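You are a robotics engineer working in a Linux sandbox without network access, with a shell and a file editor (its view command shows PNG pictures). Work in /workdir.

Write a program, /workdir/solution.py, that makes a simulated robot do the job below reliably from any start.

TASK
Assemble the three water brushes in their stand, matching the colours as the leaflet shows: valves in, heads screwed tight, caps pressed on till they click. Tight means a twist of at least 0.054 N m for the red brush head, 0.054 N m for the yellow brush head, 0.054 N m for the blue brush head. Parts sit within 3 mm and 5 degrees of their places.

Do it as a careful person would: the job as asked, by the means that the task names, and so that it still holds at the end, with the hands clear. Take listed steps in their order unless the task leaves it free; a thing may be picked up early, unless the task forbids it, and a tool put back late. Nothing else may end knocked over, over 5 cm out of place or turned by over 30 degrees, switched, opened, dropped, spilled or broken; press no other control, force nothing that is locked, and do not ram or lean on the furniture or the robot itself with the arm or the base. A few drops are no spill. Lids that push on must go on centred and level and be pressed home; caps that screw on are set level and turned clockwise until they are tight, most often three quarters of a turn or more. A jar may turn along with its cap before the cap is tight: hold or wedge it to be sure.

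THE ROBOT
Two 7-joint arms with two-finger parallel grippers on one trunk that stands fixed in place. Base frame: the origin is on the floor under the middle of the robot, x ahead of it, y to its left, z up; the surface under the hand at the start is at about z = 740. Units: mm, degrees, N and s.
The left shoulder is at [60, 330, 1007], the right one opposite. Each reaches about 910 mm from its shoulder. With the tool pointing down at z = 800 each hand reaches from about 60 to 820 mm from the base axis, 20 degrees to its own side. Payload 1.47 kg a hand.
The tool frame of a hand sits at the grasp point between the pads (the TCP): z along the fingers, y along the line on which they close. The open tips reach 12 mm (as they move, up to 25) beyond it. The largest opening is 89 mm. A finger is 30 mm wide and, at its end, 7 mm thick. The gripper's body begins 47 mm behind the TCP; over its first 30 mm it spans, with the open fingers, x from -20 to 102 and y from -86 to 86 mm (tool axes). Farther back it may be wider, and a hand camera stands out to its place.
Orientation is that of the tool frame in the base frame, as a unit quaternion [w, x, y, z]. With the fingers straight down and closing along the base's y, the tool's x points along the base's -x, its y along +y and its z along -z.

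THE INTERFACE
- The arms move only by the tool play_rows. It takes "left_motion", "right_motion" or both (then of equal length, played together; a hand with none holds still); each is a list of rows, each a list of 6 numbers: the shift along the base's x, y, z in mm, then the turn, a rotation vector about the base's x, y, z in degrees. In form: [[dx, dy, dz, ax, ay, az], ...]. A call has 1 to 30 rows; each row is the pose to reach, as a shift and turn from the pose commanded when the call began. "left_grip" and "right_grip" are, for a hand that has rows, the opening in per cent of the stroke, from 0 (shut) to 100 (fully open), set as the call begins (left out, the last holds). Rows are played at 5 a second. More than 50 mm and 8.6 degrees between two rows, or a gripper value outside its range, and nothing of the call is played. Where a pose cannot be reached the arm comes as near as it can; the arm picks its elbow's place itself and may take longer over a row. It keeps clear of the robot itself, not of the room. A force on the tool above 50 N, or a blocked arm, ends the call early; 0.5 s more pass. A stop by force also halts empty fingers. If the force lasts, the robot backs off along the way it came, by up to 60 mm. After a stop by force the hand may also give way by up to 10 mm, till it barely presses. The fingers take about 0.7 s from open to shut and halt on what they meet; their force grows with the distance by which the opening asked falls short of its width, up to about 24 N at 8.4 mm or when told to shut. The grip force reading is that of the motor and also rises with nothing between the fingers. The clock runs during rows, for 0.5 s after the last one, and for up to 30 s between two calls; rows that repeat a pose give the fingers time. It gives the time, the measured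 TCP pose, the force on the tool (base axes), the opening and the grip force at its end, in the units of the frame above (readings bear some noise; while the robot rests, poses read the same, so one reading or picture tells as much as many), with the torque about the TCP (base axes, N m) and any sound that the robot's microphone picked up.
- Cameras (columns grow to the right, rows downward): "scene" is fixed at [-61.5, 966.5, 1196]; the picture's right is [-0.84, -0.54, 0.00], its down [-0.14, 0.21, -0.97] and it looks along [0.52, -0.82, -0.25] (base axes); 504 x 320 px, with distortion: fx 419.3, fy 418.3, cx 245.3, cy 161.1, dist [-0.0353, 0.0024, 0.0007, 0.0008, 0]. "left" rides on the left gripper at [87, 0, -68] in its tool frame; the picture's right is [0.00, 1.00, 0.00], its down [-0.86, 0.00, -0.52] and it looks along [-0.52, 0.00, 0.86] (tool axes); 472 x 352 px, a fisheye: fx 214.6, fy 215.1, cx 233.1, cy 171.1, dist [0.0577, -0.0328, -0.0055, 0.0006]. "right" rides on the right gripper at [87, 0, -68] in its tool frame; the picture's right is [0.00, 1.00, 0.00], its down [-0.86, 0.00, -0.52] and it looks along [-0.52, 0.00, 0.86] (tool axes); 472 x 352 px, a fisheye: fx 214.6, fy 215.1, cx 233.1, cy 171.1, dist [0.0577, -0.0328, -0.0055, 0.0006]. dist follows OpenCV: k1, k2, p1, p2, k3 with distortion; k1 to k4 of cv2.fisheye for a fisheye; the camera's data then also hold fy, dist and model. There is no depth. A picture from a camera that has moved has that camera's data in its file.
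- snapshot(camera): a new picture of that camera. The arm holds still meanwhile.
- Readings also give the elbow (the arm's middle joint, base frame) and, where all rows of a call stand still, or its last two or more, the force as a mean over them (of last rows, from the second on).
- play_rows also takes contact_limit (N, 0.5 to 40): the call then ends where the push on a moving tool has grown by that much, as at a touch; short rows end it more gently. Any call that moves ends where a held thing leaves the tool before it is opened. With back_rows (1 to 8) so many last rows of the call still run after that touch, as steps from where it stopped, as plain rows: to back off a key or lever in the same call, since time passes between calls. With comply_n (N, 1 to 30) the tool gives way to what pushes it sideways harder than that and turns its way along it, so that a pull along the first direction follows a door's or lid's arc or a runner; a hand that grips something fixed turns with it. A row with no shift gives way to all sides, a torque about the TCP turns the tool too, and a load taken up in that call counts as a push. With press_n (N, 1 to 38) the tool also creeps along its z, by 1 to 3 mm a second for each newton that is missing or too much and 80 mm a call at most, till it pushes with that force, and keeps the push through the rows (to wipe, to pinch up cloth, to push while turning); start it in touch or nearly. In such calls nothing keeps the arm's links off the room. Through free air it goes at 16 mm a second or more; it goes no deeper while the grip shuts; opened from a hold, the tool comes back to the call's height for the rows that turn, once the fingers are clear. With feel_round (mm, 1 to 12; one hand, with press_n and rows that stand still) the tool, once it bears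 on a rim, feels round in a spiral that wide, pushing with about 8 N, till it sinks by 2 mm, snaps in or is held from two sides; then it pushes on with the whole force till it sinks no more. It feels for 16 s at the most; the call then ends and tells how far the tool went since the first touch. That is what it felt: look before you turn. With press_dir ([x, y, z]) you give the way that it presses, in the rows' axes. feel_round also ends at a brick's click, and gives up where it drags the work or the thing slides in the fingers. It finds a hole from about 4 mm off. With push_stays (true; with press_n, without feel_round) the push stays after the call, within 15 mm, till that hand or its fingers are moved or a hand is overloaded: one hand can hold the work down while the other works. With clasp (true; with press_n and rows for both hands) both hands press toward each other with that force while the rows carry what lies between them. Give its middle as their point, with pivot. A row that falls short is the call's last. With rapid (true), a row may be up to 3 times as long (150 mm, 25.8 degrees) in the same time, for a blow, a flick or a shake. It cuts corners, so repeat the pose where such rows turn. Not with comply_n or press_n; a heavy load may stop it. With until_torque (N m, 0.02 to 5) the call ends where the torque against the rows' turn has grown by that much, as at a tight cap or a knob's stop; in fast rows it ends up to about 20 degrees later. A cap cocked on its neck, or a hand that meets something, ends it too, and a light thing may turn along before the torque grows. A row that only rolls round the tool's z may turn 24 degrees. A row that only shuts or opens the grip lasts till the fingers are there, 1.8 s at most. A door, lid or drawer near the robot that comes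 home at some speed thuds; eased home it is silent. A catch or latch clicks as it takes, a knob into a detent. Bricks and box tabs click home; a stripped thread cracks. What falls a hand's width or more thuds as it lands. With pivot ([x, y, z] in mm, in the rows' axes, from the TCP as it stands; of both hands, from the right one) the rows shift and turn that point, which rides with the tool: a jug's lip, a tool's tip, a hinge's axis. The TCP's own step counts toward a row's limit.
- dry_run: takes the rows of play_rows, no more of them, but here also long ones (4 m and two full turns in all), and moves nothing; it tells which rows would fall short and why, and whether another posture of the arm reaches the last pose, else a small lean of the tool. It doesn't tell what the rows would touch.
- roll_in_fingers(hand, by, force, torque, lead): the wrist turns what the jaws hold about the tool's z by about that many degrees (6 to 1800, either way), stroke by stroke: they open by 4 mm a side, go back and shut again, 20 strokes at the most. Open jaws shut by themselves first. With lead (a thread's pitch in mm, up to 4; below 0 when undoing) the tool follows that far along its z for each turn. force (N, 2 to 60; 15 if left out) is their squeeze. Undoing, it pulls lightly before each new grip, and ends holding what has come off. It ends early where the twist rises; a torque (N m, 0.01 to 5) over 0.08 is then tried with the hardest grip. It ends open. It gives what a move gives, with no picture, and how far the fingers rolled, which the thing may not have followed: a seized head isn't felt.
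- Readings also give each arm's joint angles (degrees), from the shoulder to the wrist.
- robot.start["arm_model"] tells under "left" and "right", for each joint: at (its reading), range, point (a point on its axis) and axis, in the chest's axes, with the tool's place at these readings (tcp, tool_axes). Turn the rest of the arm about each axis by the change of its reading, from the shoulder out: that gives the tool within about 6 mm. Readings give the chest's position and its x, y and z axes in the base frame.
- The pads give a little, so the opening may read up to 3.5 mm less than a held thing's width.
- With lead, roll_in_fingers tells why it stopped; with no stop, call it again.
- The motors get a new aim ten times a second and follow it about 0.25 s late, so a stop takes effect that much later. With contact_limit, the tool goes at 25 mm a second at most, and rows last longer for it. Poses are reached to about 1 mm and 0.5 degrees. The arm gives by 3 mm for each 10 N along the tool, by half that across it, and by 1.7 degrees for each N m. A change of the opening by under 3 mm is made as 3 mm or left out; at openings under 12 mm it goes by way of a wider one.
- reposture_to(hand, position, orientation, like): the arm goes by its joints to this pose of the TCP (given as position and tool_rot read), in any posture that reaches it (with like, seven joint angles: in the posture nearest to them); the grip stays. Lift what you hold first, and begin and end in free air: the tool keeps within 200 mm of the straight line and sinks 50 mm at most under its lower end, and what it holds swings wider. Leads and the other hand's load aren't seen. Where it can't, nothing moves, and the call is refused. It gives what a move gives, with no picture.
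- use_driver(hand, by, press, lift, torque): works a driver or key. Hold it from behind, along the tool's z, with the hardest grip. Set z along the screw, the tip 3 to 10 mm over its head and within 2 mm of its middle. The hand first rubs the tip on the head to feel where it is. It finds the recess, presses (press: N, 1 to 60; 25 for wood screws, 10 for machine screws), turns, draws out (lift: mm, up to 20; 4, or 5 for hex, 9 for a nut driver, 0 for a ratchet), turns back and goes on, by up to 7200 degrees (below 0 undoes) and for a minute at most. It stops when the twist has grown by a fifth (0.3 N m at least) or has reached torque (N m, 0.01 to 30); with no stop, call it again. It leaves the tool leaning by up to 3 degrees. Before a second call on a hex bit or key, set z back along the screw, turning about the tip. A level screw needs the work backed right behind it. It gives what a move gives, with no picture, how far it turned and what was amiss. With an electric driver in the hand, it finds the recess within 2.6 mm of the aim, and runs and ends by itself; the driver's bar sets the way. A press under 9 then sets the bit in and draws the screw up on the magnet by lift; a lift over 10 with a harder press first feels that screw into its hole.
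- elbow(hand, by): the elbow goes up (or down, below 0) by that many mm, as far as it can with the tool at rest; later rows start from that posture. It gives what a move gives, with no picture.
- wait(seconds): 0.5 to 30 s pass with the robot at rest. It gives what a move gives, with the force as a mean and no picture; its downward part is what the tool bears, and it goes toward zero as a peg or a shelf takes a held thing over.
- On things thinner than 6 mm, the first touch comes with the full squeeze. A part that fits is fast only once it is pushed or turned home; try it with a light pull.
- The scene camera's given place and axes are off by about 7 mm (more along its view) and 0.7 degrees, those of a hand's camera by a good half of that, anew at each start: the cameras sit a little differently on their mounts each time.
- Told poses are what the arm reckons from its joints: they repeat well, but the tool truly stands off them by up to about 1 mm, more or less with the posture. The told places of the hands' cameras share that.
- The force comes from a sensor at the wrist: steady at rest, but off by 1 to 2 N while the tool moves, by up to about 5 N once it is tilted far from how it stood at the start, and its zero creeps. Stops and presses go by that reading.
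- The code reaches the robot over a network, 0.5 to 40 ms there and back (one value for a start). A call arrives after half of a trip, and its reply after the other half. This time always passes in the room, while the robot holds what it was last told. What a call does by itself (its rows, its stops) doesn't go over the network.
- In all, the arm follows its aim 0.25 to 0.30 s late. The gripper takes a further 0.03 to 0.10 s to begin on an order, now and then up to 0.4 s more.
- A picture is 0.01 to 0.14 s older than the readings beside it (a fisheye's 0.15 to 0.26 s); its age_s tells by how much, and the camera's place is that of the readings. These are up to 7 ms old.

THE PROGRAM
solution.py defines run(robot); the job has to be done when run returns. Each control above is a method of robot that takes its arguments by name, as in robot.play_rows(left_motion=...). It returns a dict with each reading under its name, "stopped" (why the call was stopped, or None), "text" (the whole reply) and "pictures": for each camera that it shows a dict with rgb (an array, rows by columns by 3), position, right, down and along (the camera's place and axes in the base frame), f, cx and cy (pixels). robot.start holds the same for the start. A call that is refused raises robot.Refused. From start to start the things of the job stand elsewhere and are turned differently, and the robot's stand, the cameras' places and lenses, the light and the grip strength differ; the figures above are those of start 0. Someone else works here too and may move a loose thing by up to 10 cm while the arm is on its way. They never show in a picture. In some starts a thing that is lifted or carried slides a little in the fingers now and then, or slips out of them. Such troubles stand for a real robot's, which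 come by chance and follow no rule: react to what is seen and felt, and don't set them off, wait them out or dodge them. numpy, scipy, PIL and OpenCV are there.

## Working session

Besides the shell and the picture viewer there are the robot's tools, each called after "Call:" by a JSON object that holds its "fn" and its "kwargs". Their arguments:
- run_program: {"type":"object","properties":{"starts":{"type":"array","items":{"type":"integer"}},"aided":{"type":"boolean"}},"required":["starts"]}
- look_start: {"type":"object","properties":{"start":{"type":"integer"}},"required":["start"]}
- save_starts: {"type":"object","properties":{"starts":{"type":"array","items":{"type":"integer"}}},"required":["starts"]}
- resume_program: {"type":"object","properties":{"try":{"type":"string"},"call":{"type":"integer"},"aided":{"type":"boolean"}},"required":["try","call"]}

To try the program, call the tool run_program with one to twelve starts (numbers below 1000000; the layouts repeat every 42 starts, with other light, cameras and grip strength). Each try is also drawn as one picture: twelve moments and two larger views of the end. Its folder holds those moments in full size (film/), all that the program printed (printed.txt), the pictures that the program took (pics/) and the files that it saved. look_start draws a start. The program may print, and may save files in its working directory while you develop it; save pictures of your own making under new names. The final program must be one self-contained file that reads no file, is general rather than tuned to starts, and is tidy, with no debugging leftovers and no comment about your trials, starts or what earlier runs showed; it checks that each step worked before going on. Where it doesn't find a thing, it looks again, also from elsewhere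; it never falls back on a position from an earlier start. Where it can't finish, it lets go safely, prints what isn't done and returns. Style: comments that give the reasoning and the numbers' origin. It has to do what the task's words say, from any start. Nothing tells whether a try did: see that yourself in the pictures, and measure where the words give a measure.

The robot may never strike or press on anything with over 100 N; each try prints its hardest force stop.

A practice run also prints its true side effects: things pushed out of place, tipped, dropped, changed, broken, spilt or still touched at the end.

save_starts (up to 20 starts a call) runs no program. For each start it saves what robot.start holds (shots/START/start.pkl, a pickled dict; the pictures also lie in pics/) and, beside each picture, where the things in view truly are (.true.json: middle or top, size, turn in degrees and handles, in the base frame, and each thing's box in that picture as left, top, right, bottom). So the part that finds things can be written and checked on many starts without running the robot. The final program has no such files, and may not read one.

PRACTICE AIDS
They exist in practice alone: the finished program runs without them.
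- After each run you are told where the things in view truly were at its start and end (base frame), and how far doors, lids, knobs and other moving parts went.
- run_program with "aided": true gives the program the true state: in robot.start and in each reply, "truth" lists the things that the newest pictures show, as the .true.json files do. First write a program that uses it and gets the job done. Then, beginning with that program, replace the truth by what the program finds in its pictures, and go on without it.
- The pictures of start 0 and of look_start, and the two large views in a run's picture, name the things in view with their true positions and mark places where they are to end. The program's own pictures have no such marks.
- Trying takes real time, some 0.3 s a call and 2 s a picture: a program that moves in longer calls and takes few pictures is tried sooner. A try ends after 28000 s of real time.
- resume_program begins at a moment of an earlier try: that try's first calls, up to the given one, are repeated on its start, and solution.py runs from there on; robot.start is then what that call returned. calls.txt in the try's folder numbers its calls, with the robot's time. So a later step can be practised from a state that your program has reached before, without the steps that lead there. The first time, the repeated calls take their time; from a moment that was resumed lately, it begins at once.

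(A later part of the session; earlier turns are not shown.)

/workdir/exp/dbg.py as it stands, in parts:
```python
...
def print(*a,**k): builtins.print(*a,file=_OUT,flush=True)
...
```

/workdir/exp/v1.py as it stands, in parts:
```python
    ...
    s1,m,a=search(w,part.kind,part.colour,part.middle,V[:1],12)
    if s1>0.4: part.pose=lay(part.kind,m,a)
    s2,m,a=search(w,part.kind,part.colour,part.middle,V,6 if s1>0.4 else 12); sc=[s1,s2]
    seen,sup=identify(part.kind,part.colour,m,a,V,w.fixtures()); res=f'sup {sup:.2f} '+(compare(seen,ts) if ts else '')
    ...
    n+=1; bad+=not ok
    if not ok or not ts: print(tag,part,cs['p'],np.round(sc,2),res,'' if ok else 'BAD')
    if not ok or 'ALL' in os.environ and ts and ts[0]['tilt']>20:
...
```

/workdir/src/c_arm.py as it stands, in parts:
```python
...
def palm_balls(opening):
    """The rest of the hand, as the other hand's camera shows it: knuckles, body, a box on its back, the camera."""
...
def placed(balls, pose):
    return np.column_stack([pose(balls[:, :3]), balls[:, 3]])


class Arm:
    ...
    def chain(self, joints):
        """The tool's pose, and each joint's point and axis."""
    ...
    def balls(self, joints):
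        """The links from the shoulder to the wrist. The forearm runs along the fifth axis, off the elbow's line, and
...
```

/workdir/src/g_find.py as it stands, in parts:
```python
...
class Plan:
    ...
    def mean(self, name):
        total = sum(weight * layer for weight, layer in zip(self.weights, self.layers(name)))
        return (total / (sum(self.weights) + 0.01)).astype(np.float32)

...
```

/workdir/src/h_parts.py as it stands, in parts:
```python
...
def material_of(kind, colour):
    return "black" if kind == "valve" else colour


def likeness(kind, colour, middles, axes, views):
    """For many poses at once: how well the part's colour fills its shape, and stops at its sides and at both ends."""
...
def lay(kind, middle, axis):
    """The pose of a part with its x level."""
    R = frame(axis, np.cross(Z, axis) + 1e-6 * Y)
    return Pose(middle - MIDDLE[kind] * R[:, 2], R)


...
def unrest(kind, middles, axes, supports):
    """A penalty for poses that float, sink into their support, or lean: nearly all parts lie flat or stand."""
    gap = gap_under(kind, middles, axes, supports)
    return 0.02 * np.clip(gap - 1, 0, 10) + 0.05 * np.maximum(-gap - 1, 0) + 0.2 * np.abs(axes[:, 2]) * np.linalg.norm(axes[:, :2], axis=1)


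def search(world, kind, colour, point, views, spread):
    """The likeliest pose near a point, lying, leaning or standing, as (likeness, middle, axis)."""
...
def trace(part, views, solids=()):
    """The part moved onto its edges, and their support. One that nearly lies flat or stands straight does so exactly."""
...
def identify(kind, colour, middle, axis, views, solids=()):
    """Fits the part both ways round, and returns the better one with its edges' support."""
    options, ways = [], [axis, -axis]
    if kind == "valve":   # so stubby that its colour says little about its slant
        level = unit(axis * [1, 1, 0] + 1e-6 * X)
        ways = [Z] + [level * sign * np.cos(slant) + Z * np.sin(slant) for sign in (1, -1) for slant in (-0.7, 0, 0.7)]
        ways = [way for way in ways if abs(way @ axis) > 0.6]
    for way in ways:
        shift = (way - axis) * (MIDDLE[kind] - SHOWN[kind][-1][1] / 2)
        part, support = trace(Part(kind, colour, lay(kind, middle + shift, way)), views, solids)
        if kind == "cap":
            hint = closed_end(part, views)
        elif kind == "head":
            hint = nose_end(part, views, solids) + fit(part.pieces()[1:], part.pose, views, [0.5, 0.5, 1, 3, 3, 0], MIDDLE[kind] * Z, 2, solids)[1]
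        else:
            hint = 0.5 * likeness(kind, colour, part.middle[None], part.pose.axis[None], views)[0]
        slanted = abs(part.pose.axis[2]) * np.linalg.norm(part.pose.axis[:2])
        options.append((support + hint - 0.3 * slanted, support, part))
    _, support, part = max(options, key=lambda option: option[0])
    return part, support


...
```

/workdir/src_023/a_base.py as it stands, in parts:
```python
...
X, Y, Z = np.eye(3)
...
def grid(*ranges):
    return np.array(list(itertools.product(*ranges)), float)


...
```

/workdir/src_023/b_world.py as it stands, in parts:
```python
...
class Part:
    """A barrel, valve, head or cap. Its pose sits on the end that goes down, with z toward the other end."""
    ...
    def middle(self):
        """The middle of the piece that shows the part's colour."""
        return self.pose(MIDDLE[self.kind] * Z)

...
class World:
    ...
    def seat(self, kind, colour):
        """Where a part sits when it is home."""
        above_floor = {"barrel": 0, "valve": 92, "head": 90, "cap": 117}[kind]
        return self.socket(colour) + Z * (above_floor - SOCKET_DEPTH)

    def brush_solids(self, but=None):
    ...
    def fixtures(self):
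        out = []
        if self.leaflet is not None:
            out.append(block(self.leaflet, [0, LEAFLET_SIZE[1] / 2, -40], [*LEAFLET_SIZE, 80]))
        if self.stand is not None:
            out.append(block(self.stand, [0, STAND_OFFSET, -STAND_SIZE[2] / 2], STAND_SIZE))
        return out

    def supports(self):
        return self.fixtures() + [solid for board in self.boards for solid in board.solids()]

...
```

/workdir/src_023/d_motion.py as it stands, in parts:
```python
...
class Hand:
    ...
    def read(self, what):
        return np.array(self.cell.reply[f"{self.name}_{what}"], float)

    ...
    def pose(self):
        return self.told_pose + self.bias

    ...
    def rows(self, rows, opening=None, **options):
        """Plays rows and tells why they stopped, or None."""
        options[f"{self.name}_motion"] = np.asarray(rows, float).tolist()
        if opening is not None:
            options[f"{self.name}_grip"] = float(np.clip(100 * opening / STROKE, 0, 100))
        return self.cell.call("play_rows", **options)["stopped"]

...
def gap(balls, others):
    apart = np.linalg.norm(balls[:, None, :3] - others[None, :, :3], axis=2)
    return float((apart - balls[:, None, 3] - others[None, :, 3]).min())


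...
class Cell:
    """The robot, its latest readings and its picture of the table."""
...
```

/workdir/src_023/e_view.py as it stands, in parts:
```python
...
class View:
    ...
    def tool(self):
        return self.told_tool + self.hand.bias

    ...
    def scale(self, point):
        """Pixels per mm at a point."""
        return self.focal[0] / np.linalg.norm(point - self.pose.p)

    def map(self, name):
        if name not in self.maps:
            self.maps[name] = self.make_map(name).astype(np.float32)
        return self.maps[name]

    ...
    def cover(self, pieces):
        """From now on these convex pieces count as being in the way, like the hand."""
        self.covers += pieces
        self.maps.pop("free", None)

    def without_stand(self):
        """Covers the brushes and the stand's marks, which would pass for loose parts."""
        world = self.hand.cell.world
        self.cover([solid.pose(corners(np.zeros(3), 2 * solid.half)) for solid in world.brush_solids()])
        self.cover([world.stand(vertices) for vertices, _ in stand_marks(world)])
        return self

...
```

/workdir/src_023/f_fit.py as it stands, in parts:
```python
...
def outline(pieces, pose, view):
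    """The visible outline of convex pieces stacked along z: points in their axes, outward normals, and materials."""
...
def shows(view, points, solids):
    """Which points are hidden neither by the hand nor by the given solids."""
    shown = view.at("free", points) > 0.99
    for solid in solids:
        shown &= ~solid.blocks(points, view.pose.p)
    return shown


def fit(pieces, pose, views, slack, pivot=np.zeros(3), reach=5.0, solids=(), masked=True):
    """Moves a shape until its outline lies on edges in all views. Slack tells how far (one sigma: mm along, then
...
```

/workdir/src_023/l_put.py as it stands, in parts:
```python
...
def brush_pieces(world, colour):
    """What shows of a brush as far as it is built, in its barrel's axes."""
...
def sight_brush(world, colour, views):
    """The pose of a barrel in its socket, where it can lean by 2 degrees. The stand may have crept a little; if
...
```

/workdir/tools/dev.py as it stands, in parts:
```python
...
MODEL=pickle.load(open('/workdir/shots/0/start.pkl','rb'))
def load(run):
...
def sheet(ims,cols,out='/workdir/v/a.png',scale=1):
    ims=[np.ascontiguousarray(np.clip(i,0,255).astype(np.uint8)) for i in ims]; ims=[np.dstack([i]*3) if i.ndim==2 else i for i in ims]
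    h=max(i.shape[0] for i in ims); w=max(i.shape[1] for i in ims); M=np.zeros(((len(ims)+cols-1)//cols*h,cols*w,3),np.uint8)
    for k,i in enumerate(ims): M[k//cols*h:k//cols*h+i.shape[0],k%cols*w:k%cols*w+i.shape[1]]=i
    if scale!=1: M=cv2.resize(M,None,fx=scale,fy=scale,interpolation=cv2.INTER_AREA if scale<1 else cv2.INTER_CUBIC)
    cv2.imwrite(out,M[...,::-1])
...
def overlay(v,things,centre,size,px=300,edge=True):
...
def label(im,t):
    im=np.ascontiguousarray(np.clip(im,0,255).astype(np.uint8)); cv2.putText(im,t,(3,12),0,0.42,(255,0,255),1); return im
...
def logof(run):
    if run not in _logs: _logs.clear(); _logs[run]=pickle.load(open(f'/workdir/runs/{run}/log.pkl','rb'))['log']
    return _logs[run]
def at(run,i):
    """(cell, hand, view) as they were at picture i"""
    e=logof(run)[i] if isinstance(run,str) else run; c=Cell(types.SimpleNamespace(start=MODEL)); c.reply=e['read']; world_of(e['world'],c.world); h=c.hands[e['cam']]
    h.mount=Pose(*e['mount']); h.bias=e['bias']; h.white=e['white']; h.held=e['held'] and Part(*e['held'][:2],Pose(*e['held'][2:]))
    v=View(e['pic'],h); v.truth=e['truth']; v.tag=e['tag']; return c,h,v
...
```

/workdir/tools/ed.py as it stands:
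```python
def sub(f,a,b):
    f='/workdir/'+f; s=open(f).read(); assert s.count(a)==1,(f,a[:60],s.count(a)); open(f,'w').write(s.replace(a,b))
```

View /workdir/v/a.png

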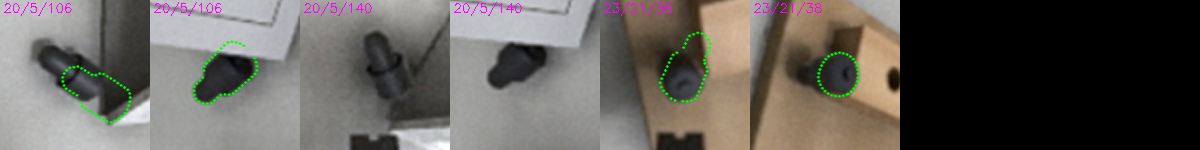

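```bash
cd /workdir; export OMP_NUM_THREADS=1; cat > exp/v2.py <<'E'
exec(open('/workdir/tools/dev.py').read())
cs=[c for c in pickle.load(open('v/cases.pkl','rb')) if c['run']=='023_start21' and c['i']==38][0]
V=[at(e,0) for e in cs['es']]; w=V[0][0].world; V=[v.without_stand() for _,_,v in V]
t=[t for t in V[0].truth if 'valve' in t['name'] and np.linalg.norm(t['centre']-cs['p'])<20][0]; print(t)
part=min([p for p in w.loose if p.kind=='valve'],key=lambda p:np.linalg.norm(p.middle-cs['p'])); print(part.middle,part.pose.axis)
s1,m,a=search(w,'valve',None,part.middle,V[:1],12); print(s1,m,a)
s2,m,a=search(w,'valve',None,m,V,6); print(s2,m,a)
tm=np.array(t['centre'])+2*Z
p,s=trace(Part('valve',None,lay('valve',tm,Z)),V,w.fixtures()); print(s,p.middle,p.pose.axis,likeness('valve',None,p.middle[None],Z[None],V),unrest('valve',p.middle[None],Z[None],w.supports()),unrest('valve',m[None],a[None],w.supports()))
p2,s=trace(Part('valve',None,lay('valve',m+(Z-a)*2.5,Z)),V,w.fixtures()); print(s,p2.middle,p2.pose.axis)
ims=[overlay(v,[q],cs['p'],45,250) for q in (p,p2) for v in V]
for v in V:
    rgb=v.maps['rgb']; v.maps['rgb']=np.dstack([v.map('black')*200+1]*3); ims.append(overlay(v,[p],cs['p'],45,250)); v.maps['rgb']=rgb
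sheet(ims,6)
E
python exp/v2.py
```

```text
{'name': 'flow valve', 'centre': [726.0, 353.0, 760.0], 'size': [12.0, 12.0, 22.0], 'yaw': -174.0, 'tilt': 0, 'foot_top_z': [749.0, 771.0]}
[725.16 352.7  761.44] [-0. -0.  1.]
0.58061695185041 [714.28 351.42 753.85] [-0.9  -0.43  0.02]
0.6353934566438031 [724.36 353.07 765.86] [-0.35  0.91  0.22]
0.9246774712766535 [724.97 352.03 762.05] [0. 0. 1.] [0.76] [0.] [0.04]
0.9204319345848913 [724.98 352.03 762.05] [0. 0. 1.]
```

View /workdir/v/a.png

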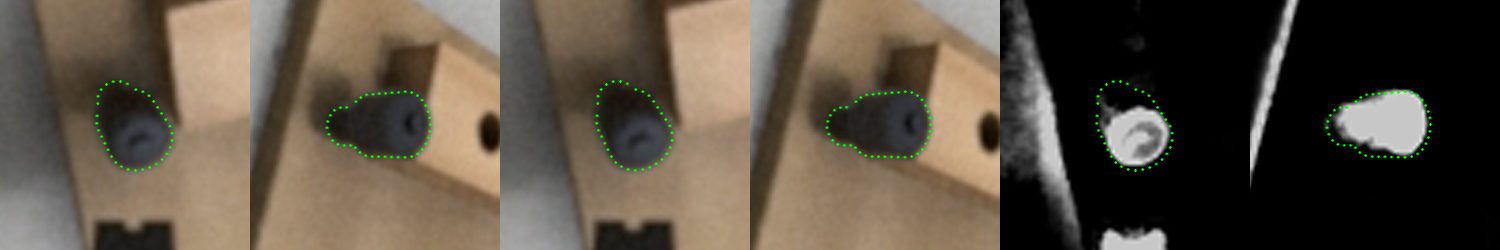

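```bash
cd /workdir; export OMP_NUM_THREADS=1; python - <<'E'
exec(open('tools/ed.py').read())
sub('src/h_parts.py','''        ways = [Z] + [level * sign * np.cos(slant) + Z * np.sin(slant) for sign in (1, -1) for slant in (-0.7, 0, 0.7)]
        ways = [way for way in ways if abs(way @ axis) > 0.6]
''','''        ways = [level * sign * np.cos(slant) + Z * np.sin(slant) for sign in (1, -1) for slant in (-0.7, 0, 0.7)]
        ways = [Z] + [way for way in ways if abs(way @ axis) > 0.6]
''')
sub('exp/v1.py','''    if s1>0.4: part.pose=lay(part.kind,m,a)
    s2,m,a=search(w,part.kind,part.colour,part.middle,V,6 if s1>0.4 else 12); sc=[s1,s2]''','''    prior=part.middle
    if s1>0.4: part.pose=lay(part.kind,m,a)
    s2,m,a=max((search(w,part.kind,part.colour,p,V,sp) for p,sp in((part.middle,6),(prior,12))),key=lambda r:r[0]); sc=[s1,s2]''')
sub('exp/v1.py',"if not ok or not ts: print(","if not ok or ts and sup<0.72 or not ts and sup>0.4: print(")
E
time timeout 560 python exp/v1.py valve | cut -c1-200; cat v/s1a.txt | cut -c1-250
```

```text
20/5/140 valve [850. 202. 746.] [0.47 0.63] gone sup 0.49 err [-3.96 -3.18  5.2 ] tilt 90/90 dyaw -13.7 BAD
21/12/108 valve [650. 152. 756.] [0.89 0.86] sup 0.69 err [-0.05  0.28  0.42] tilt 90/90 dyaw -0.1 
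21/16/70 valve [ 526. -356.  753.] [0.76 0.66] NOTHING gone sup 0.45  
21/8/41 valve [730. 193. 761.] [0.97 0.81] sup 0.69 err [ 0.07  0.41 -0.55] tilt 0/0 dyaw 0.0 
21/8/43 valve [729. 193. 761.] [0.89 0.88] sup 0.64 err [ 0.27  0.42 -0.12] tilt 0/0 dyaw 0.0 
23/12/40 valve [705. 138. 762.] [0.92 0.71] sup 0.69 err [-0.33  0.31 -0.49] tilt 0/0 dyaw 0.0 
23/14/156 valve [614. 115. 745.] [0.63 0.6 ] NOTHING gone sup 0.41  
169 bad 1 support [0.64 0.81 0.94]
real	1m16.601s
user	1m14.402s
sys	0m1.341s
```

```bash
cd /workdir; export OMP_NUM_THREADS=1; cat v/s1a.txt | cut -c1-250; python - <<'E'
import glob,re,numpy as np
n=0
for f in sorted(glob.glob('runs/02[0-9]_start*/trace.txt')):
    cur=''
    for l in open(f):
        if l.startswith(('PUT','LAY')): cur=l.strip()
        m=re.search(r'held ([\d.]+) \[([^\]]*)\] ([\d.]+) err \[([^\]]*)\] tilt (\d+)/(\d+)',l)
        if m:
            n+=1; d=np.array(m.group(2).split(),float); e=np.array(m.group(4).split(),float)
            if np.abs(d).max()>2 or float(m.group(3))>5 or np.abs(e).max()>2.2 or abs(int(m.group(5))-int(m.group(6)))>5 or float(m.group(1))<0.3: print(f[5:-10],cur[:40],l.strip()[:90])
print(n)
E
grep -l "left the tool" runs/02*/trace.txt
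```

```text
020_start0 PUT yellow barrel yellow t=365.6 held 0.12 [-0. -0.  0.] 0.1 err [4.  3.  1.6] tilt 0/0
020_start0 PUT yellow barrel yellow t=365.6 held 0.36 [-0.   0.8 -2. ] 1.7 err [ 2.5  2.2 -0.8] tilt 2/0
020_start1 PUT valve blue t=611.6 held 0.44 [ 0.  -0.8  0.5] 0.6 err [-2.9  1.4 -0.9] tilt 1/45
020_start1 PUT valve blue t=611.6 held 0.45 [ 0.  -0.2  0.1] 0.2 err [-3.3  1.3 -0.1] tilt 0/44
020_start3 PUT valve yellow t=382.7 held 0.32 [ 0.  -1.   0.3] 1.0 err [-2.2  2.4 -1.6] tilt 1/52
020_start3 PUT valve yellow t=382.7 held 0.62 [ 0.  -0.2  0.1] 0.1 err [-2.7  1.5 -2.2] tilt 0/51
020_start3 PUT valve yellow t=567.0 held 0.62 [-0.   0.5 -0.3] 0.4 err [-2.8  0.   2. ] tilt 2/2
020_start3 PUT valve yellow t=567.0 held 0.72 [-0.   0.1 -0.1] 0.0 err [-2.4  0.6  1.1] tilt 0/1
020_start3 PUT yellow cap yellow t=1647.3 held 0.45 [-0.  -0.2  0.2] 0.3 err [-3.8 -0.9  0. ] tilt 0/10
020_start3 PUT yellow cap yellow t=1647.3 held 0.48 [-0.   0.2 -0.1] 0.2 err [-3.7 -0.3  0.2] tilt 0/11
020_start4 PUT yellow barrel yellow t=313.5 held 0.28 [-0.   0.  -1.1] 1.5 err [-0.4  0.4 -1. ] tilt 2/2
020_start4 PUT red head red t=1028.0 held 0.57 [-0.    1.   -0.25] 1.5 err [-0.4  0.2  2.5] tilt 2/4
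020_start4 PUT yellow cap yellow t=1163.5 held 0.51 [-0.  -1.3  1. ] 1.3 err [1.7 1.9 0.1] tilt 1/10
020_start4 PUT yellow cap yellow t=1163.5 held 0.50 [-0.  -0.1  0.1] 0.2 err [1.9 1.9 0.7] tilt 0/8
021_start11 PUT yellow barrel yellow t=183.2 held 0.26 [-0.   0.1 -0.2] 0.1 err [-0.4 -0.5 -0.6] tilt 0/1
021_start11 PUT yellow head yellow t=499.7 held 0.27 [-0.   -0.1   0.05] 0.4 err [-0.6  0.2  0.2] tilt 1/1
021_start11 PUT red head red t=767.6 held 0.33 [ 0.    0.1  -0.15] 0.9 err [-2.5 -0.6 -0.3] tilt 1/3
021_start12 PUT yellow barrel yellow t=180.3 held 0.35 [-0.   0.1 -0.6] 1.6 err [-3.1  1.  -0.1] tilt 1/3
021_start12 PUT yellow barrel yellow t=180.3 held 0.30 [-0.  -0.2  0. ] 0.2 err [-2.7  0.6  0.1] tilt 0/2
021_start12 PUT yellow barrel yellow t=225.2 held 0.30 [0.  0.1 0.1] 0.1 err [-2.8  0.7 -0.1] tilt 0/2
021_start12 PUT yellow barrel yellow t=225.2 held 0.33 [-0.  -0.1 -0.1] 0.2 err [-2.8  0.7 -0.1] tilt 0/2
021_start12 PUT yellow barrel yellow t=266.4 held 0.35 [-0.  -0.1  0. ] 0.1 err [-2.3  0.4  0.2] tilt 0/2
021_start12 PUT yellow barrel yellow t=444.1 held 0.47 [-0.   0.3 -2.2] 2.9 err [ 2.7 -1.  -2.3] tilt 3/0
021_start12 PUT yellow barrel yellow t=444.1 held 0.65 [-0.  -0.1 -0.2] 0.7 err [ 2.7 -0.7 -2.4] tilt 1/3
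021_start12 PUT yellow barrel yellow t=489.8 held 0.57 [-0.  -0.3  0.6] 0.4 err [ 2.7 -1.2 -2.4] tilt 0/3
021_start12 PUT yellow barrel yellow t=489.8 held 0.64 [-0.   0.  -0.4] 0.9 err [ 3.3 -1.3 -2.6] tilt 1/3
021_start12 PUT yellow barrel yellow t=527.2 held 0.58 [-0.  -0.2  0.5] 0.3 err [ 3.4 -1.4 -1.7] tilt 0/4
021_start12 PUT yellow barrel yellow t=527.2 held 0.70 [-0.  -0.3 -0.3] 1.3 err [ 3.1 -1.4 -2.6] tilt 1/4
021_start12 PUT yellow barrel yellow t=701.9 held 0.28 [-0.   0.1 -0.3] 0.9 err [ 0.  -0.8 -1.6] tilt 1/0
021_start35 PUT valve red t=405.0 held 0.96 [-0.   1.  -0.8] 0.6 err [-0.9  1.  -2.6] tilt 1/1
021_start35 PUT valve red t=405.0 held 0.86 [-0.  -0.2 -0.1] 0.5 err [-0.9  0.5 -2.3] tilt 1/1
021_start35 PUT red cap red t=1278.9 held 0.46 [-0.   0.3 -0.4] 0.5 err [ 1.7 -0.2 -1.9] tilt 0/6
021_start35 PUT red cap red t=1278.9 held 0.47 [-0.  -0.  -0.2] 0.1 err [ 2.3 -0.5 -1.8] tilt 0/6
021_start5 PUT yellow barrel yellow t=293.1 held 0.25 [-0.   0.2 -0.1] 0.2 err [ 0.2  0.9 -0.9] tilt 0/0
021_start7 PUT red head red t=586.4 held 0.36 [ 0.    0.3  -0.25] 0.4 err [ 0.2  0.  -0.9] tilt 0/6
023_start12 PUT red barrel red t=193.0 held 0.45 [-0.  -0.6  0.3] 1.8 err [-3.8  1.1  1.1] tilt 2/0
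023_start12 PUT red barrel red t=193.0 held 0.50 [-0.  -0.1 -0.3] 0.1 err [-3.2  1.8  1. ] tilt 0/2
023_start21 PUT yellow barrel yellow t=131.5 held 0.23 [-0.   0.  -0.2] 0.5 err [-0.6 -0.2  0.4] tilt 1/0
023_start21 PUT yellow barrel yellow t=131.5 held 0.22 [-0.   0.1 -0.1] 0.0 err [-0.8 -0.7  0.2] tilt 0/0
023_start21 PUT valve yellow t=399.7 held 0.65 [-0.  -1.1  0.3] 1.0 err [-2.2  2.  -1.2] tilt 1/49
023_start21 PUT valve yellow t=399.7 held 0.76 [-0.  -0.2  0.1] 0.3 err [-2.5  2.5 -1. ] tilt 0/48
023_start24 PUT yellow barrel yellow t=129.9 held 0.22 [ 0.   0.1 -0.1] 0.4 err [ 0.2  0.6 -0.5] tilt 0/1
023_start9 PUT yellow barrel yellow t=126.5 held 0.50 [-0.  -0.3  0.1] 0.8 err [0.3 2.4 0.1] tilt 1/0
023_start9 PUT yellow barrel yellow t=126.5 held 0.62 [ 0.  -0.1 -0.5] 0.2 err [0.8 2.4 0.2] tilt 0/1
708
runs/021_start35/trace.txt
runs/021_start8/trace.txt
runs/023_start19/trace.txt
```

```bash
cd /workdir; export OMP_NUM_THREADS=1; cat > exp/b1.py <<'E'
exec(open('/workdir/tools/dev.py').read())
import re,collections,os
out=[]
for d in sorted(glob.glob('runs/02[0-9]_start*')):
    run=d[5:]; L=logof(run); cur=None; first=None
    for l in open(d+'/trace.txt'):
        m=re.search(r'(PUT) (?:\w+ )?(valve|head|cap|barrel) (\w+) t=|(PRESS) (\w+) (\w+) t=|(SCREW) (\w+) t=',l)
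        if m:
            g=[x for x in m.groups() if x]; cur=(g[0],g[1] if g[0]!='SCREW' else 'head',g[-1]); k=0
        m=re.search(r'pic (\d+) (put|get_over)',l)
        if m and cur:
            i=int(m.group(1)); k+=1
            if k>1 or not L[i]['world']['built'][cur[2]]: continue
            out.append(dict(run=run,i=i,step=cur,e=L[i]))
pickle.dump(out,open('v/brush.pkl','wb')); print(len(out))
E
python exp/b1.py; cat > exp/b2.py <<'E'
exec(open('/workdir/tools/dev.py').read())
import collections
S=collections.defaultdict(list)
for cs in pickle.load(open('v/brush.pkl','rb')):
    what,kind,colour=cs['step']
    if (what,kind) not in (('PRESS','valve'),('PUT','head')): continue
    c,h,v=at(cs['e'],0); w=c.world
    if h.held: v.cover([(v.tool@h.held.pose)(x) for x,_ in h.held.pieces()])
    try: b=sight_brush(w,colour,[v])
    except Trouble: print('moved',cs['run'],cs['i']); continue
    pieces=brush_pieces(w,colour); solids=w.fixtures()+w.brush_solids(but=colour)
    s=fit(pieces,b,[v],np.zeros(6),reach=1.5,solids=solids)[1]
    valve=Part('valve',None,b+b.axis*92)
    p,s2=fit(valve.pieces()[1:],valve.pose,[v],[.7,.7,.5,0,0,0],reach=2.5,solids=solids)
    t=[t for t in v.truth or [] if 'valve' in t['name'] and np.linalg.norm(t['centre']-valve.middle)<15]
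    S[what].append((round(s2,2),round(s,2),cs['run'][1:],cs['i'],t and (t[0]['tilt'],t[0]['centre'][2]),round(v.scale(valve.middle),2)))
for k,x in S.items():
    x.sort(); print(k,len(x),np.percentile([a[0] for a in x],[10,50])); [print('  ',a) for i,a in enumerate(x) if i<9 or not a[4] or a[4][0]>5]
E
python exp/b2.py; cat v/s1a.txt | cut -c1-250
```

```text
390
PUT 91 [0.61 0.96]
   (0.0, 0.0, '20_start5', 162, (0, 851.0), np.float64(1.14))
   (0.4, 0.61, '23_start21', 61, (79, 855.0), np.float64(1.16))
   (0.46, 0.64, '23_start21', 59, (79, 855.0), np.float64(1.15))
   (0.5, 0.65, '23_start21', 63, (79, 855.0), np.float64(1.16))
   (0.55, 0.64, '23_start21', 104, (79, 855.0), np.float64(1.16))
   (0.56, 0.65, '23_start21', 152, (79, 855.0), np.float64(1.15))
   (0.56, 0.66, '23_start21', 127, (79, 855.0), np.float64(1.16))
   (0.57, 0.66, '23_start21', 108, (79, 855.0), np.float64(1.15))
   (0.6, 0.66, '23_start21', 150, (79, 855.0), np.float64(1.16))
   (0.61, 0.64, '23_start21', 106, (79, 855.0), np.float64(1.16))
   (0.61, 0.65, '23_start21', 131, (79, 855.0), np.float64(1.15))
   (0.62, 0.66, '23_start21', 129, (79, 855.0), np.float64(1.15))
   (0.63, 0.65, '23_start21', 154, (78, 855.0), np.float64(1.15))
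PRESS 32 [0.79 0.93]
   (0.0, 0.0, '23_start39', 52, (0, 851.0), np.float64(0.93))
   (0.0, 0.72, '23_start17', 63, (0, 851.0), np.float64(0.89))
   (0.76, 0.56, '23_start21', 43, (79, 855.0), np.float64(0.97))
   (0.78, 0.84, '23_start22', 49, (0, 851.0), np.float64(1.01))
   (0.83, 0.68, '23_start21', 49, (0, 851.0), np.float64(0.97))
   (0.84, 0.78, '23_start12', 45, (0, 851.0), np.float64(1.01))
   (0.84, 0.86, '23_start17', 43, (0, 851.0), np.float64(0.97))
   (0.85, 0.76, '23_start24', 37, (0, 851.0), np.float64(1.01))
   (0.86, 0.87, '23_start12', 60, (0, 851.0), np.float64(1.01))
023_start9 13 6 missed [('yellow brush head', [605.0, -374.0, 750.0], 90)] false []
023_start9 54 14 missed [('red water brush barrel', [718.0, 244.0, 770.0], 90), ('yellow brush head', [605.0, -374.0, 750.0], 90)] false []
253 missed 3 false 0
```

```bash
cd /workdir; export OMP_NUM_THREADS=1; grep -B2 -A2 "hop off" runs/023_start*/trace.txt | sed 's/runs\/023_//; s/\/trace.txt//' | cut -c1-230; grep -B3 -A3 "out of reach" runs/023_start17/trace.txt | cut -c1-300
```

```text
start12-   picked w 11.6
start12-PUT valve blue t=545.1
start12:     > hop off [ -8.  -3.  24. 148.  37.  49. -58.] [-41.  -0.  53. 149.  74.  60.  45.] [-19.   0.  31. 149.  74.  60.  45.]
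start12-  pic 58 put t=558.1
start12-     held 0.89 [ 0.   0.1 -0.2] 0.4 err [ 0.1  0.3 -0.3] tilt 0/0
--
start14-   picked w 19.7
start14-PUT red cap red t=1850.6
start14:     > hop off [ 53.  32.   1. 122.  35. -54. -32.] [ 61.  42.  -0. 121.  39. -77. -11.] [ 37.  46.  28. 119.  32. -86. -27.]
start14:     > hop off [ 45.  21.   2. 124.  30. -32. -52.] [ 61.  42.  -0. 121.  39. -77. -11.] [ 37.  46.  28. 119.  32. -86. -27.]
start14-  pic 208 put t=1863.3
start14-     held 0.94 [-0.  -0.1  0.4] 0.5 err [-0.3  0.  -0.1] tilt 1/0
--
start17-   examined yellow barrel [420.9 200.1 747.2] [-1.   -0.01  0.  ] err [ 0.9 -0.9  0.2] tilt 90/90
start17-PICK yellow barrel left t=342.4 pitch 60 side 1 tip [ 1.5 68. ] open 29.0 merit 0.75 tilt 30
start17:     > hop off [ 33.   5.  -8. 134. 156. -33.  43.] [ 70.  -2. -39. 140. 142. -33.  61.] [ 37.  -1.  -7. 140. 145. -32.  58.]
start17-  pic 34 pick t=352.5
start17-     come_down fit 0.86 [472.  200.2 746.6]
--
start17-   picked w 19.6
start17-PUT blue cap blue t=1313.8
start17:     > hop off [  3.  41.  -3. 105. -29. -33. -17.] [  5.  56.  -0. 106. -39. -76.  12.] [ 54. 114. -93. 102.  22. -89.  98.]
start17-  pic 97 put t=1322.3
start17-     held 0.52 [-0.  -0.1  0.2] 0.5 err [-0.6 -0.3  0.4] tilt 1/1
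--
start19-     > reposture_to 1237.3 heard: thud, thud | stopped (right hand): the held thing left the tool; the commanded pose is now the measured one
start19-  snap 7 t=1237.3 the right hand was held up on its way
start19:     > hop off [ 22. -12.   6. 140. -63.  45. -27.] [ 35.   9.  13. 119. -74.  64.  49.] [ 23.  -6.  10. 134. -62.  46.  -6.]
start19-the right hand was held up on its way
start19-  pic 125 survey t=1243.5
--
start19-   picked w 19.2
start19-PUT red cap red t=1421.1
start19:     > hop off [ 27.   4.  24. 148. 100. -44.  32.] [ 52.  -1.   9. 166.  54. -58.  -4.] [ 32.  -2.  29. 166.  54. -57.  -4.]
start19-  pic 143 put t=1429.1
start19-     held 0.52 [ 0.   1.4 -1. ] 1.1 err [-1.6 -0.1  1.8] tilt 1/1
--
start21-   picked w 18.9
start21-PUT yellow head yellow t=1533.4
start21:     > hop off [ -2.  16.  15. 150. -34. -50. -31.] [  6.  38.  12. 142. -29. -76.  -6.] [-26.  50.  47. 145. -27. -65. -33.]
start21-  pic 127 put t=1543.0
start21-     held 0.59 [-0.    0.1  -0.15] 0.3 err [-0.2 -0.3  0.1] tilt 0/1
--
start21-   picked w 18.9
start21-PUT yellow head yellow t=1866.6
start21:     > hop off [ -3.  17.  16. 150. -34. -50. -31.] [  6.  38.  13. 142. -29. -76.  -7.] [-26.  51.  47. 145. -27. -65. -33.]
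start21-  pic 150 put t=1875.3
start21-     held 0.56 [ 0.   -0.1  -0.15] 0.0 err [-0.2 -0.4  0.4] tilt 0/0
--
start23-     > reposture_to 1210.8 hardest press of base, trunk or arm so far: 76 N
start23-     > reposture_to 1212.7 hardest press of base, trunk or arm so far: 76 N
start23:     > hop off [  8.  -2.  -0. 135.  18.  21. -13.] [ 38.  -2.  -8. 125. -23.  34.  46.] [ 16.  -2.  14. 125. -22.  33.  44.]
start23-     > reposture_to 1214.2 hardest press of base, trunk or arm so far: 76 N
start23-     > wait 1215.2 hardest press of base, trunk or arm so far: 76 N
   home [647.  -29.2 828.2]
     touch feel_in lim 3 at [647.2 -29.3 826.7] short [ 0.2 -0.1  3.5] F [-0.1 -0.4  1.7] w 19.9
   in True
     > play_rows 384.1 left hand out of reach, approached as far as the arm can: row 1 (row 1: the arm is stretched; short by 27.0 mm and 0.0 degrees)
PRESS barrel yellow t=384.1
  pic 37 get_over t=398.7
     sight_brush fit 1.00 [659.6  -8.1 776. ]
```

```bash
cd /workdir; export OMP_NUM_THREADS=1; cat > exp/hp.py <<'E'
exec(open('/workdir/tools/dev.py').read())
c=Cell(types.SimpleNamespace(start=MODEL)); rows=[]; n=0
for d in sorted(glob.glob('runs/02[1-9]_start*')):
    D=pickle.load(open(d+'/log.pkl','rb'))
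    for name,t0,t1,a,goal,got,depth in D.get('hops',[]):
        h=c.hands[name]; e0=h.arm.chain(goal)[1][3]; e1=h.arm.chain(got)[1][3]; off=np.linalg.norm(e0-e1); n+=1
        tool=placed(palm_balls(20.),h.arm.chain(goal)[0]); links=h.arm.balls(goal)
        cam=gap(tool[-4:-2],links[7:14])
        if off>25 or goal[5]<-66: rows.append((round(off),d[6:],round(t0),goal.round(),got.round() if off>25 else '',round(cam),depth))
print(n)
for r in sorted(rows,key=lambda r:r[5]): print(*r)
E
python exp/hp.py | cut -c1-170 | head -90
```

```text
5585
7 23_start15 1302 [ 71.  32. -21. 159.  52. -87.  13.]  80 1
7 23_start15 1301 [ 71.  32. -21. 159.  52. -87.  13.]  80 0
3 23_start15 1303 [ 71.  47. -16. 144.  58. -85.  14.]  84 0
1 23_start39 1188 [ 57.  37.   2. 133.  47. -84.  -8.]  86 1
1 23_start39 1188 [ 57.  37.   2. 133.  47. -84.  -8.]  86 0
2 23_start39 1190 [ 59.  53.   2. 115.  50. -83. -10.]  89 0
69 21_start13 1092 [ -4.  34.  -6. 145. -52. -82.   3.] [ 19.  39. -28. 143. -48. -92.  13.] 91 0
5 23_start17 1187 [  8.  55.  -1. 110. -51. -81.  13.]  94 1
5 23_start17 1186 [  8.  55.  -1. 110. -51. -81.  13.]  94 0
6 23_start21 2288 [ 27.  34.   0. 146. -19. -80.  -0.]  95 0
2 21_start1 137 [  -9.   26.   -9.  133. -104.  -78.   20.]  98 0
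0 21_start16 1516 [ 58.  43.   6. 120.  67. -76. -18.]  101 0
78 23_start14 1860 [ 61.  42.  -0. 121.  39. -77. -11.] [ 37.  46.  28. 119.  32. -86. -27.] 101 1
78 23_start14 1858 [ 61.  42.  -0. 121.  39. -77. -11.] [ 37.  46.  28. 119.  32. -86. -27.] 101 0
0 23_start21 720 [  4.  39.  14. 142. -29. -76.  -8.]  101 0
1 23_start21 786 [  4.  40.  14. 142. -29. -77.  -8.]  101 0
2 23_start23 923 [-39.  62.  40. 153. -48. -77. -42.]  101 0
40 23_start23 987 [-39.  64.  40. 153. -49. -77. -43.] [-46.  69.  45. 154. -50. -72. -49.] 101 0
295 23_start17 1318 [  5.  56.  -0. 106. -39. -76.  12.] [ 54. 114. -93. 102.  22. -89.  98.] 102 0
3 23_start21 667 [  6.  38.  13. 142. -29. -76.  -7.]  102 0
1 23_start21 1272 [  3.  39.  15. 142. -29. -76.  -8.]  102 0
1 23_start21 1341 [  3.  40.  16. 142. -29. -76.  -9.]  102 0
120 23_start21 1540 [  6.  38.  12. 142. -29. -76.  -6.] [-26.  50.  47. 145. -27. -65. -33.] 102 0
119 23_start21 1873 [  6.  38.  13. 142. -29. -76.  -7.] [-26.  51.  47. 145. -27. -65. -33.] 102 0
1 21_start16 1514 [ 55.  27.   6. 136.  67. -75. -18.]  104 0
1 23_start14 1861 [ 63.  57.  -0. 102.  42. -75. -14.]  104 0
1 23_start21 1204 [  4.  39.  14. 141. -30. -75.  -7.]  104 0
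31 23_start23 1059 [-42.  69.  42. 152. -50. -76. -47.] [-47.  73.  46. 153. -51. -71. -52.] 104 0
1 21_start10 1283 [  3.  39.  28. 143. -11. -74. -17.]  105 0
2 23_start22 138 [ 40.  30.   2. 155.  13. -74.  -0.]  105 0
4 21_start1 139 [ -6.  36.  -4. 134. -94. -73.  11.]  107 0
6 21_start11 1041 [-26.  48.  51. 151. -14. -74. -36.]  107 0
2 21_start7 592 [ 37.  20.   8. 163.  36. -73.  -1.]  107 0
1 23_start19 980 [ 51.  21.  14. 159.  43. -73.  -4.]  107 0
5 23_start23 922 [-53.  45.  43. 162. -56. -74. -30.]  107 0
2 23_start14 133 [ 36.  34.  15. 142.  45. -72. -10.]  108 0
2 23_start24 970 [ 54.  20.   9. 159.  48. -71.  -3.]  109 0
4 21_start11 258 [ 48.  31.   4. 148.  44. -71.  -2.]  110 0
2 23_start22 650 [ 12.  21.  -8. 158. -43. -71.   3.]  110 0
7 23_start14 1628 [ 75.  41. -35. 144.  20. -71.  21.]  111 0
2 21_start13 751 [ 40.  21.   7. 158.  34. -70.  -3.]  112 0
1 21_start7 720 [ 49.  22.   8. 155.  48. -70.  -4.]  112 0
5 23_start19 260 [ 15.  33.  -6. 144. -44. -70.   5.]  113 0
2 23_start39 1188 [ 50.  27.   2. 136.  41. -70.   2.]  113 1
4 21_start12 1053 [-30.  63.  46. 143. -44. -70. -38.]  114 0
5 23_start15 1301 [ 72.  26. -27. 154.  53. -69.  -7.]  114 1
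3 23_start17 1186 [  5.  45.  -0. 115. -51. -69.   8.]  114 1
3 23_start19 195 [ 18.  26.   1. 153. -34. -69.   0.]  114 0
2 23_start19 1427 [ 58.  16.   8. 160.  44. -69.  -5.]  114 0
2 23_start21 1675 [-20.  48.  39. 143. -30. -69. -27.]  114 0
1 21_start7 987 [-41.  24.  58. 168.  -2. -69. -21.]  115 0
1 21_start7 1127 [-10.  20.  -8. 152. -60. -68.   9.]  115 0
0 23_start19 1000 [ 39.   3.   8. 174.  25. -68.  -2.]  115 0
2 23_start21 2008 [-20.  47.  40. 144. -29. -68. -26.]  115 0
2 23_start22 918 [ 10.  17.  -7. 159. -45. -68.   5.]  115 0
3 23_start24 1179 [ 65.  24.   6. 142.  76. -69. -15.]  115 0
5 21_start12 705 [ 71.  51.  -9.  94. 104. -67. -38.]  116 0
0 21_start8 1568 [  8.  15.  -8. 160. -46. -67.   6.]  116 0
2 23_start23 1388 [ 12.  17.  -7. 158. -41. -68.   5.]  116 0
2 21_start12 1052 [-35.  52.  53. 148. -38. -66. -33.]  117 1
2 21_start12 1051 [-35.  52.  53. 148. -38. -66. -33.]  117 0
3 23_start21 1608 [-23.  50.  43. 144. -28. -67. -30.]  117 0
2 23_start21 1940 [-23.  49.  43. 144. -28. -67. -30.]  117 0
1 21_start12 123 [ 52.  33. -14. 146.  15. -67.   7.]  118 0
2 21_start16 995 [ 45.  23.   5. 151.  39. -66.  -6.]  118 0
2 21_start8 1102 [-13.  20.  13. 160. -43. -67.  -3.]  118 0
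1 23_start12 136 [ 51.  32. -13. 147.  15. -66.   7.]  118 0
3 23_start22 136 [ 34.  10.  -1. 167.   4. -67.  -0.]  118 0
8 23_start22 273 [ 80.  33. -27. 153.  21. -67.  16.]  118 0
3 23_start24 840 [ 52.  23.   3. 151.  41. -66.  -5.]  118 0
2 23_start39 1213 [ 54.  28.  -1. 131.  42. -66. -11.]  118 0
2 23_start14 1648 [ 79.  18. -35. 153.  22. -66.   5.]  119 0
77 23_start19 1236 [ 35.   9.  13. 119. -74.  64.  49.] [ 23.  -6.  10. 134. -62.  46.  -6.] 168 0
38 21_start35 333 [25. 46. -7. 52.  5. 82.  0.] [ 19.  48. -18.  62.  15.  73.  46.] 174 0
67 21_start8 702 [ 37.   7.   2. 139. -31.  57. -35.] [ 20.  -6.   8. 152. -16.  33. -90.] 175 0
```

```bash
cd /workdir; export OMP_NUM_THREADS=1; cat > exp/b2.py <<'E'
exec(open('/workdir/tools/dev.py').read())
import collections
S=collections.defaultdict(list); ims=[]
for cs in pickle.load(open('v/brush.pkl','rb')):
    what,kind,colour=cs['step']
    if what!='PUT' or kind=='barrel': continue
    c,h,v=at(cs['e'],0); w=c.world
    if h.held: v.cover([(v.tool@h.held.pose)(x) for x,_ in h.held.pieces()])
    try: b=sight_brush(w,colour,[v])
    except Trouble: print('moved',cs['run'],cs['i']); continue
    pieces=brush_pieces(w,colour); solids=w.fixtures()+w.brush_solids(but=colour); k=w.built[colour][-1]
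    top=Part(k,colour,b+b.axis*(w.seat(k,colour).p[2]-w.seat('barrel',colour).p[2]))
    tp={'valve':top.pieces()[1:],'barrel':top.pieces(),'head':top.pieces()[:1]}[k]
    pts=top.pose(outline(tp,top.pose,v)[0]); vis=shows(v,pts,solids).mean()
    p,s2=fit(tp,top.pose,[v],[.7,.7,.5,0,0,0],reach=2.5,solids=solids)
    m=top.middle if k!='barrel' else top.pose(80*Z)
    col=float(v.at(material_of(k,colour),m+grid((-2,0,2),(-2,0,2),(-2,0,2))).mean())
    t=[t for t in v.truth or [] if k in t['name'].split()[-1] and np.linalg.norm(t['centre']-top.middle)<25]
    S[k].append((round(s2,2),round(col,2),round(float(vis),2),cs['run'][1:],cs['i'],t and (t[0]['tilt'],t[0]['centre'][2]),v,top))
for k,x in S.items():
    x.sort(key=lambda a:a[0]); good=[a for a in x if a[5] and a[5][0]<6]; bad=[a for a in x if a not in good]
    print(k,len(x),np.percentile([a[0] for a in good],[10,50]),'col',np.percentile([a[1] for a in good],[0,2,10,50])); [print('  ',a[:6]) for a in good[:6]+bad[:2]+bad[-2:]]
    for a in good[:4]+bad[-2:]: ims.append(label(overlay(a[6],[a[7]],a[7].middle,70 if k!='barrel' else 130,200),f'{a[3]} {a[0]}'))
sheet(ims,6)
E
python exp/b2.py
```

```text
barrel 94 [0.51 0.76] col [0.44 0.51 0.81 1.  ]
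   (0.27, 0.51, 0.6, '21_start10', 65, (0, 799.0))
   (0.28, 0.51, 0.63, '23_start20', 49, (0, 799.0))
   (0.34, 1.0, 0.67, '21_start7', 49, (0, 799.0))
   (0.35, 1.0, 0.66, '20_start0', 58, (0, 799.0))
   (0.42, 1.0, 0.67, '20_start2', 41, (0, 799.0))
   (0.43, 1.0, 0.69, '23_start12', 49, (0, 799.0))
   (0.0, 0.0, 0.24, '23_start9', 58, [])
   (0.0, 0.0, 0.24, '23_start9', 60, [])
   (0.04, 0.0, 0.67, '23_start9', 81, [])
   (0.05, 0.0, 0.72, '23_start9', 39, [])
valve 91 [0.92 0.97] col [0.46 0.51 0.6  0.75]
   (0.0, 0.63, 0.0, '20_start5', 162, (0, 851.0))
   (0.79, 1.0, 1.0, '21_start1', 59, (0, 851.0))
   (0.88, 0.64, 1.0, '23_start19', 113, (0, 851.0))
   (0.9, 0.85, 0.93, '20_start0', 76, (0, 851.0))
   (0.91, 0.78, 1.0, '21_start16', 129, (0, 851.0))
   (0.92, 0.92, 0.85, '20_start0', 82, (0, 851.0))
   (0.4, 0.66, 0.85, '23_start21', 61, (79, 855.0))
   (0.46, 0.55, 0.92, '23_start21', 59, (79, 855.0))
   (0.62, 0.82, 0.92, '23_start21', 129, (79, 855.0))
   (0.63, 0.86, 0.88, '23_start21', 154, (78, 855.0))
head 75 [0.33 0.52] col [0.29 0.31 0.6  0.74]
   (0.17, 0.97, 0.36, '21_start7', 79, (0, 868.0))
   (0.23, 0.54, 0.54, '23_start39', 94, (0, 868.0))
   (0.24, 0.96, 0.38, '21_start13', 91, (0, 868.0))
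   (0.24, 0.9, 0.45, '23_start17', 91, (0, 868.0))
   (0.29, 0.99, 0.32, '20_start5', 180, (0, 868.0))
   (0.32, 0.8, 0.43, '21_start7', 91, (0, 867.0))
```

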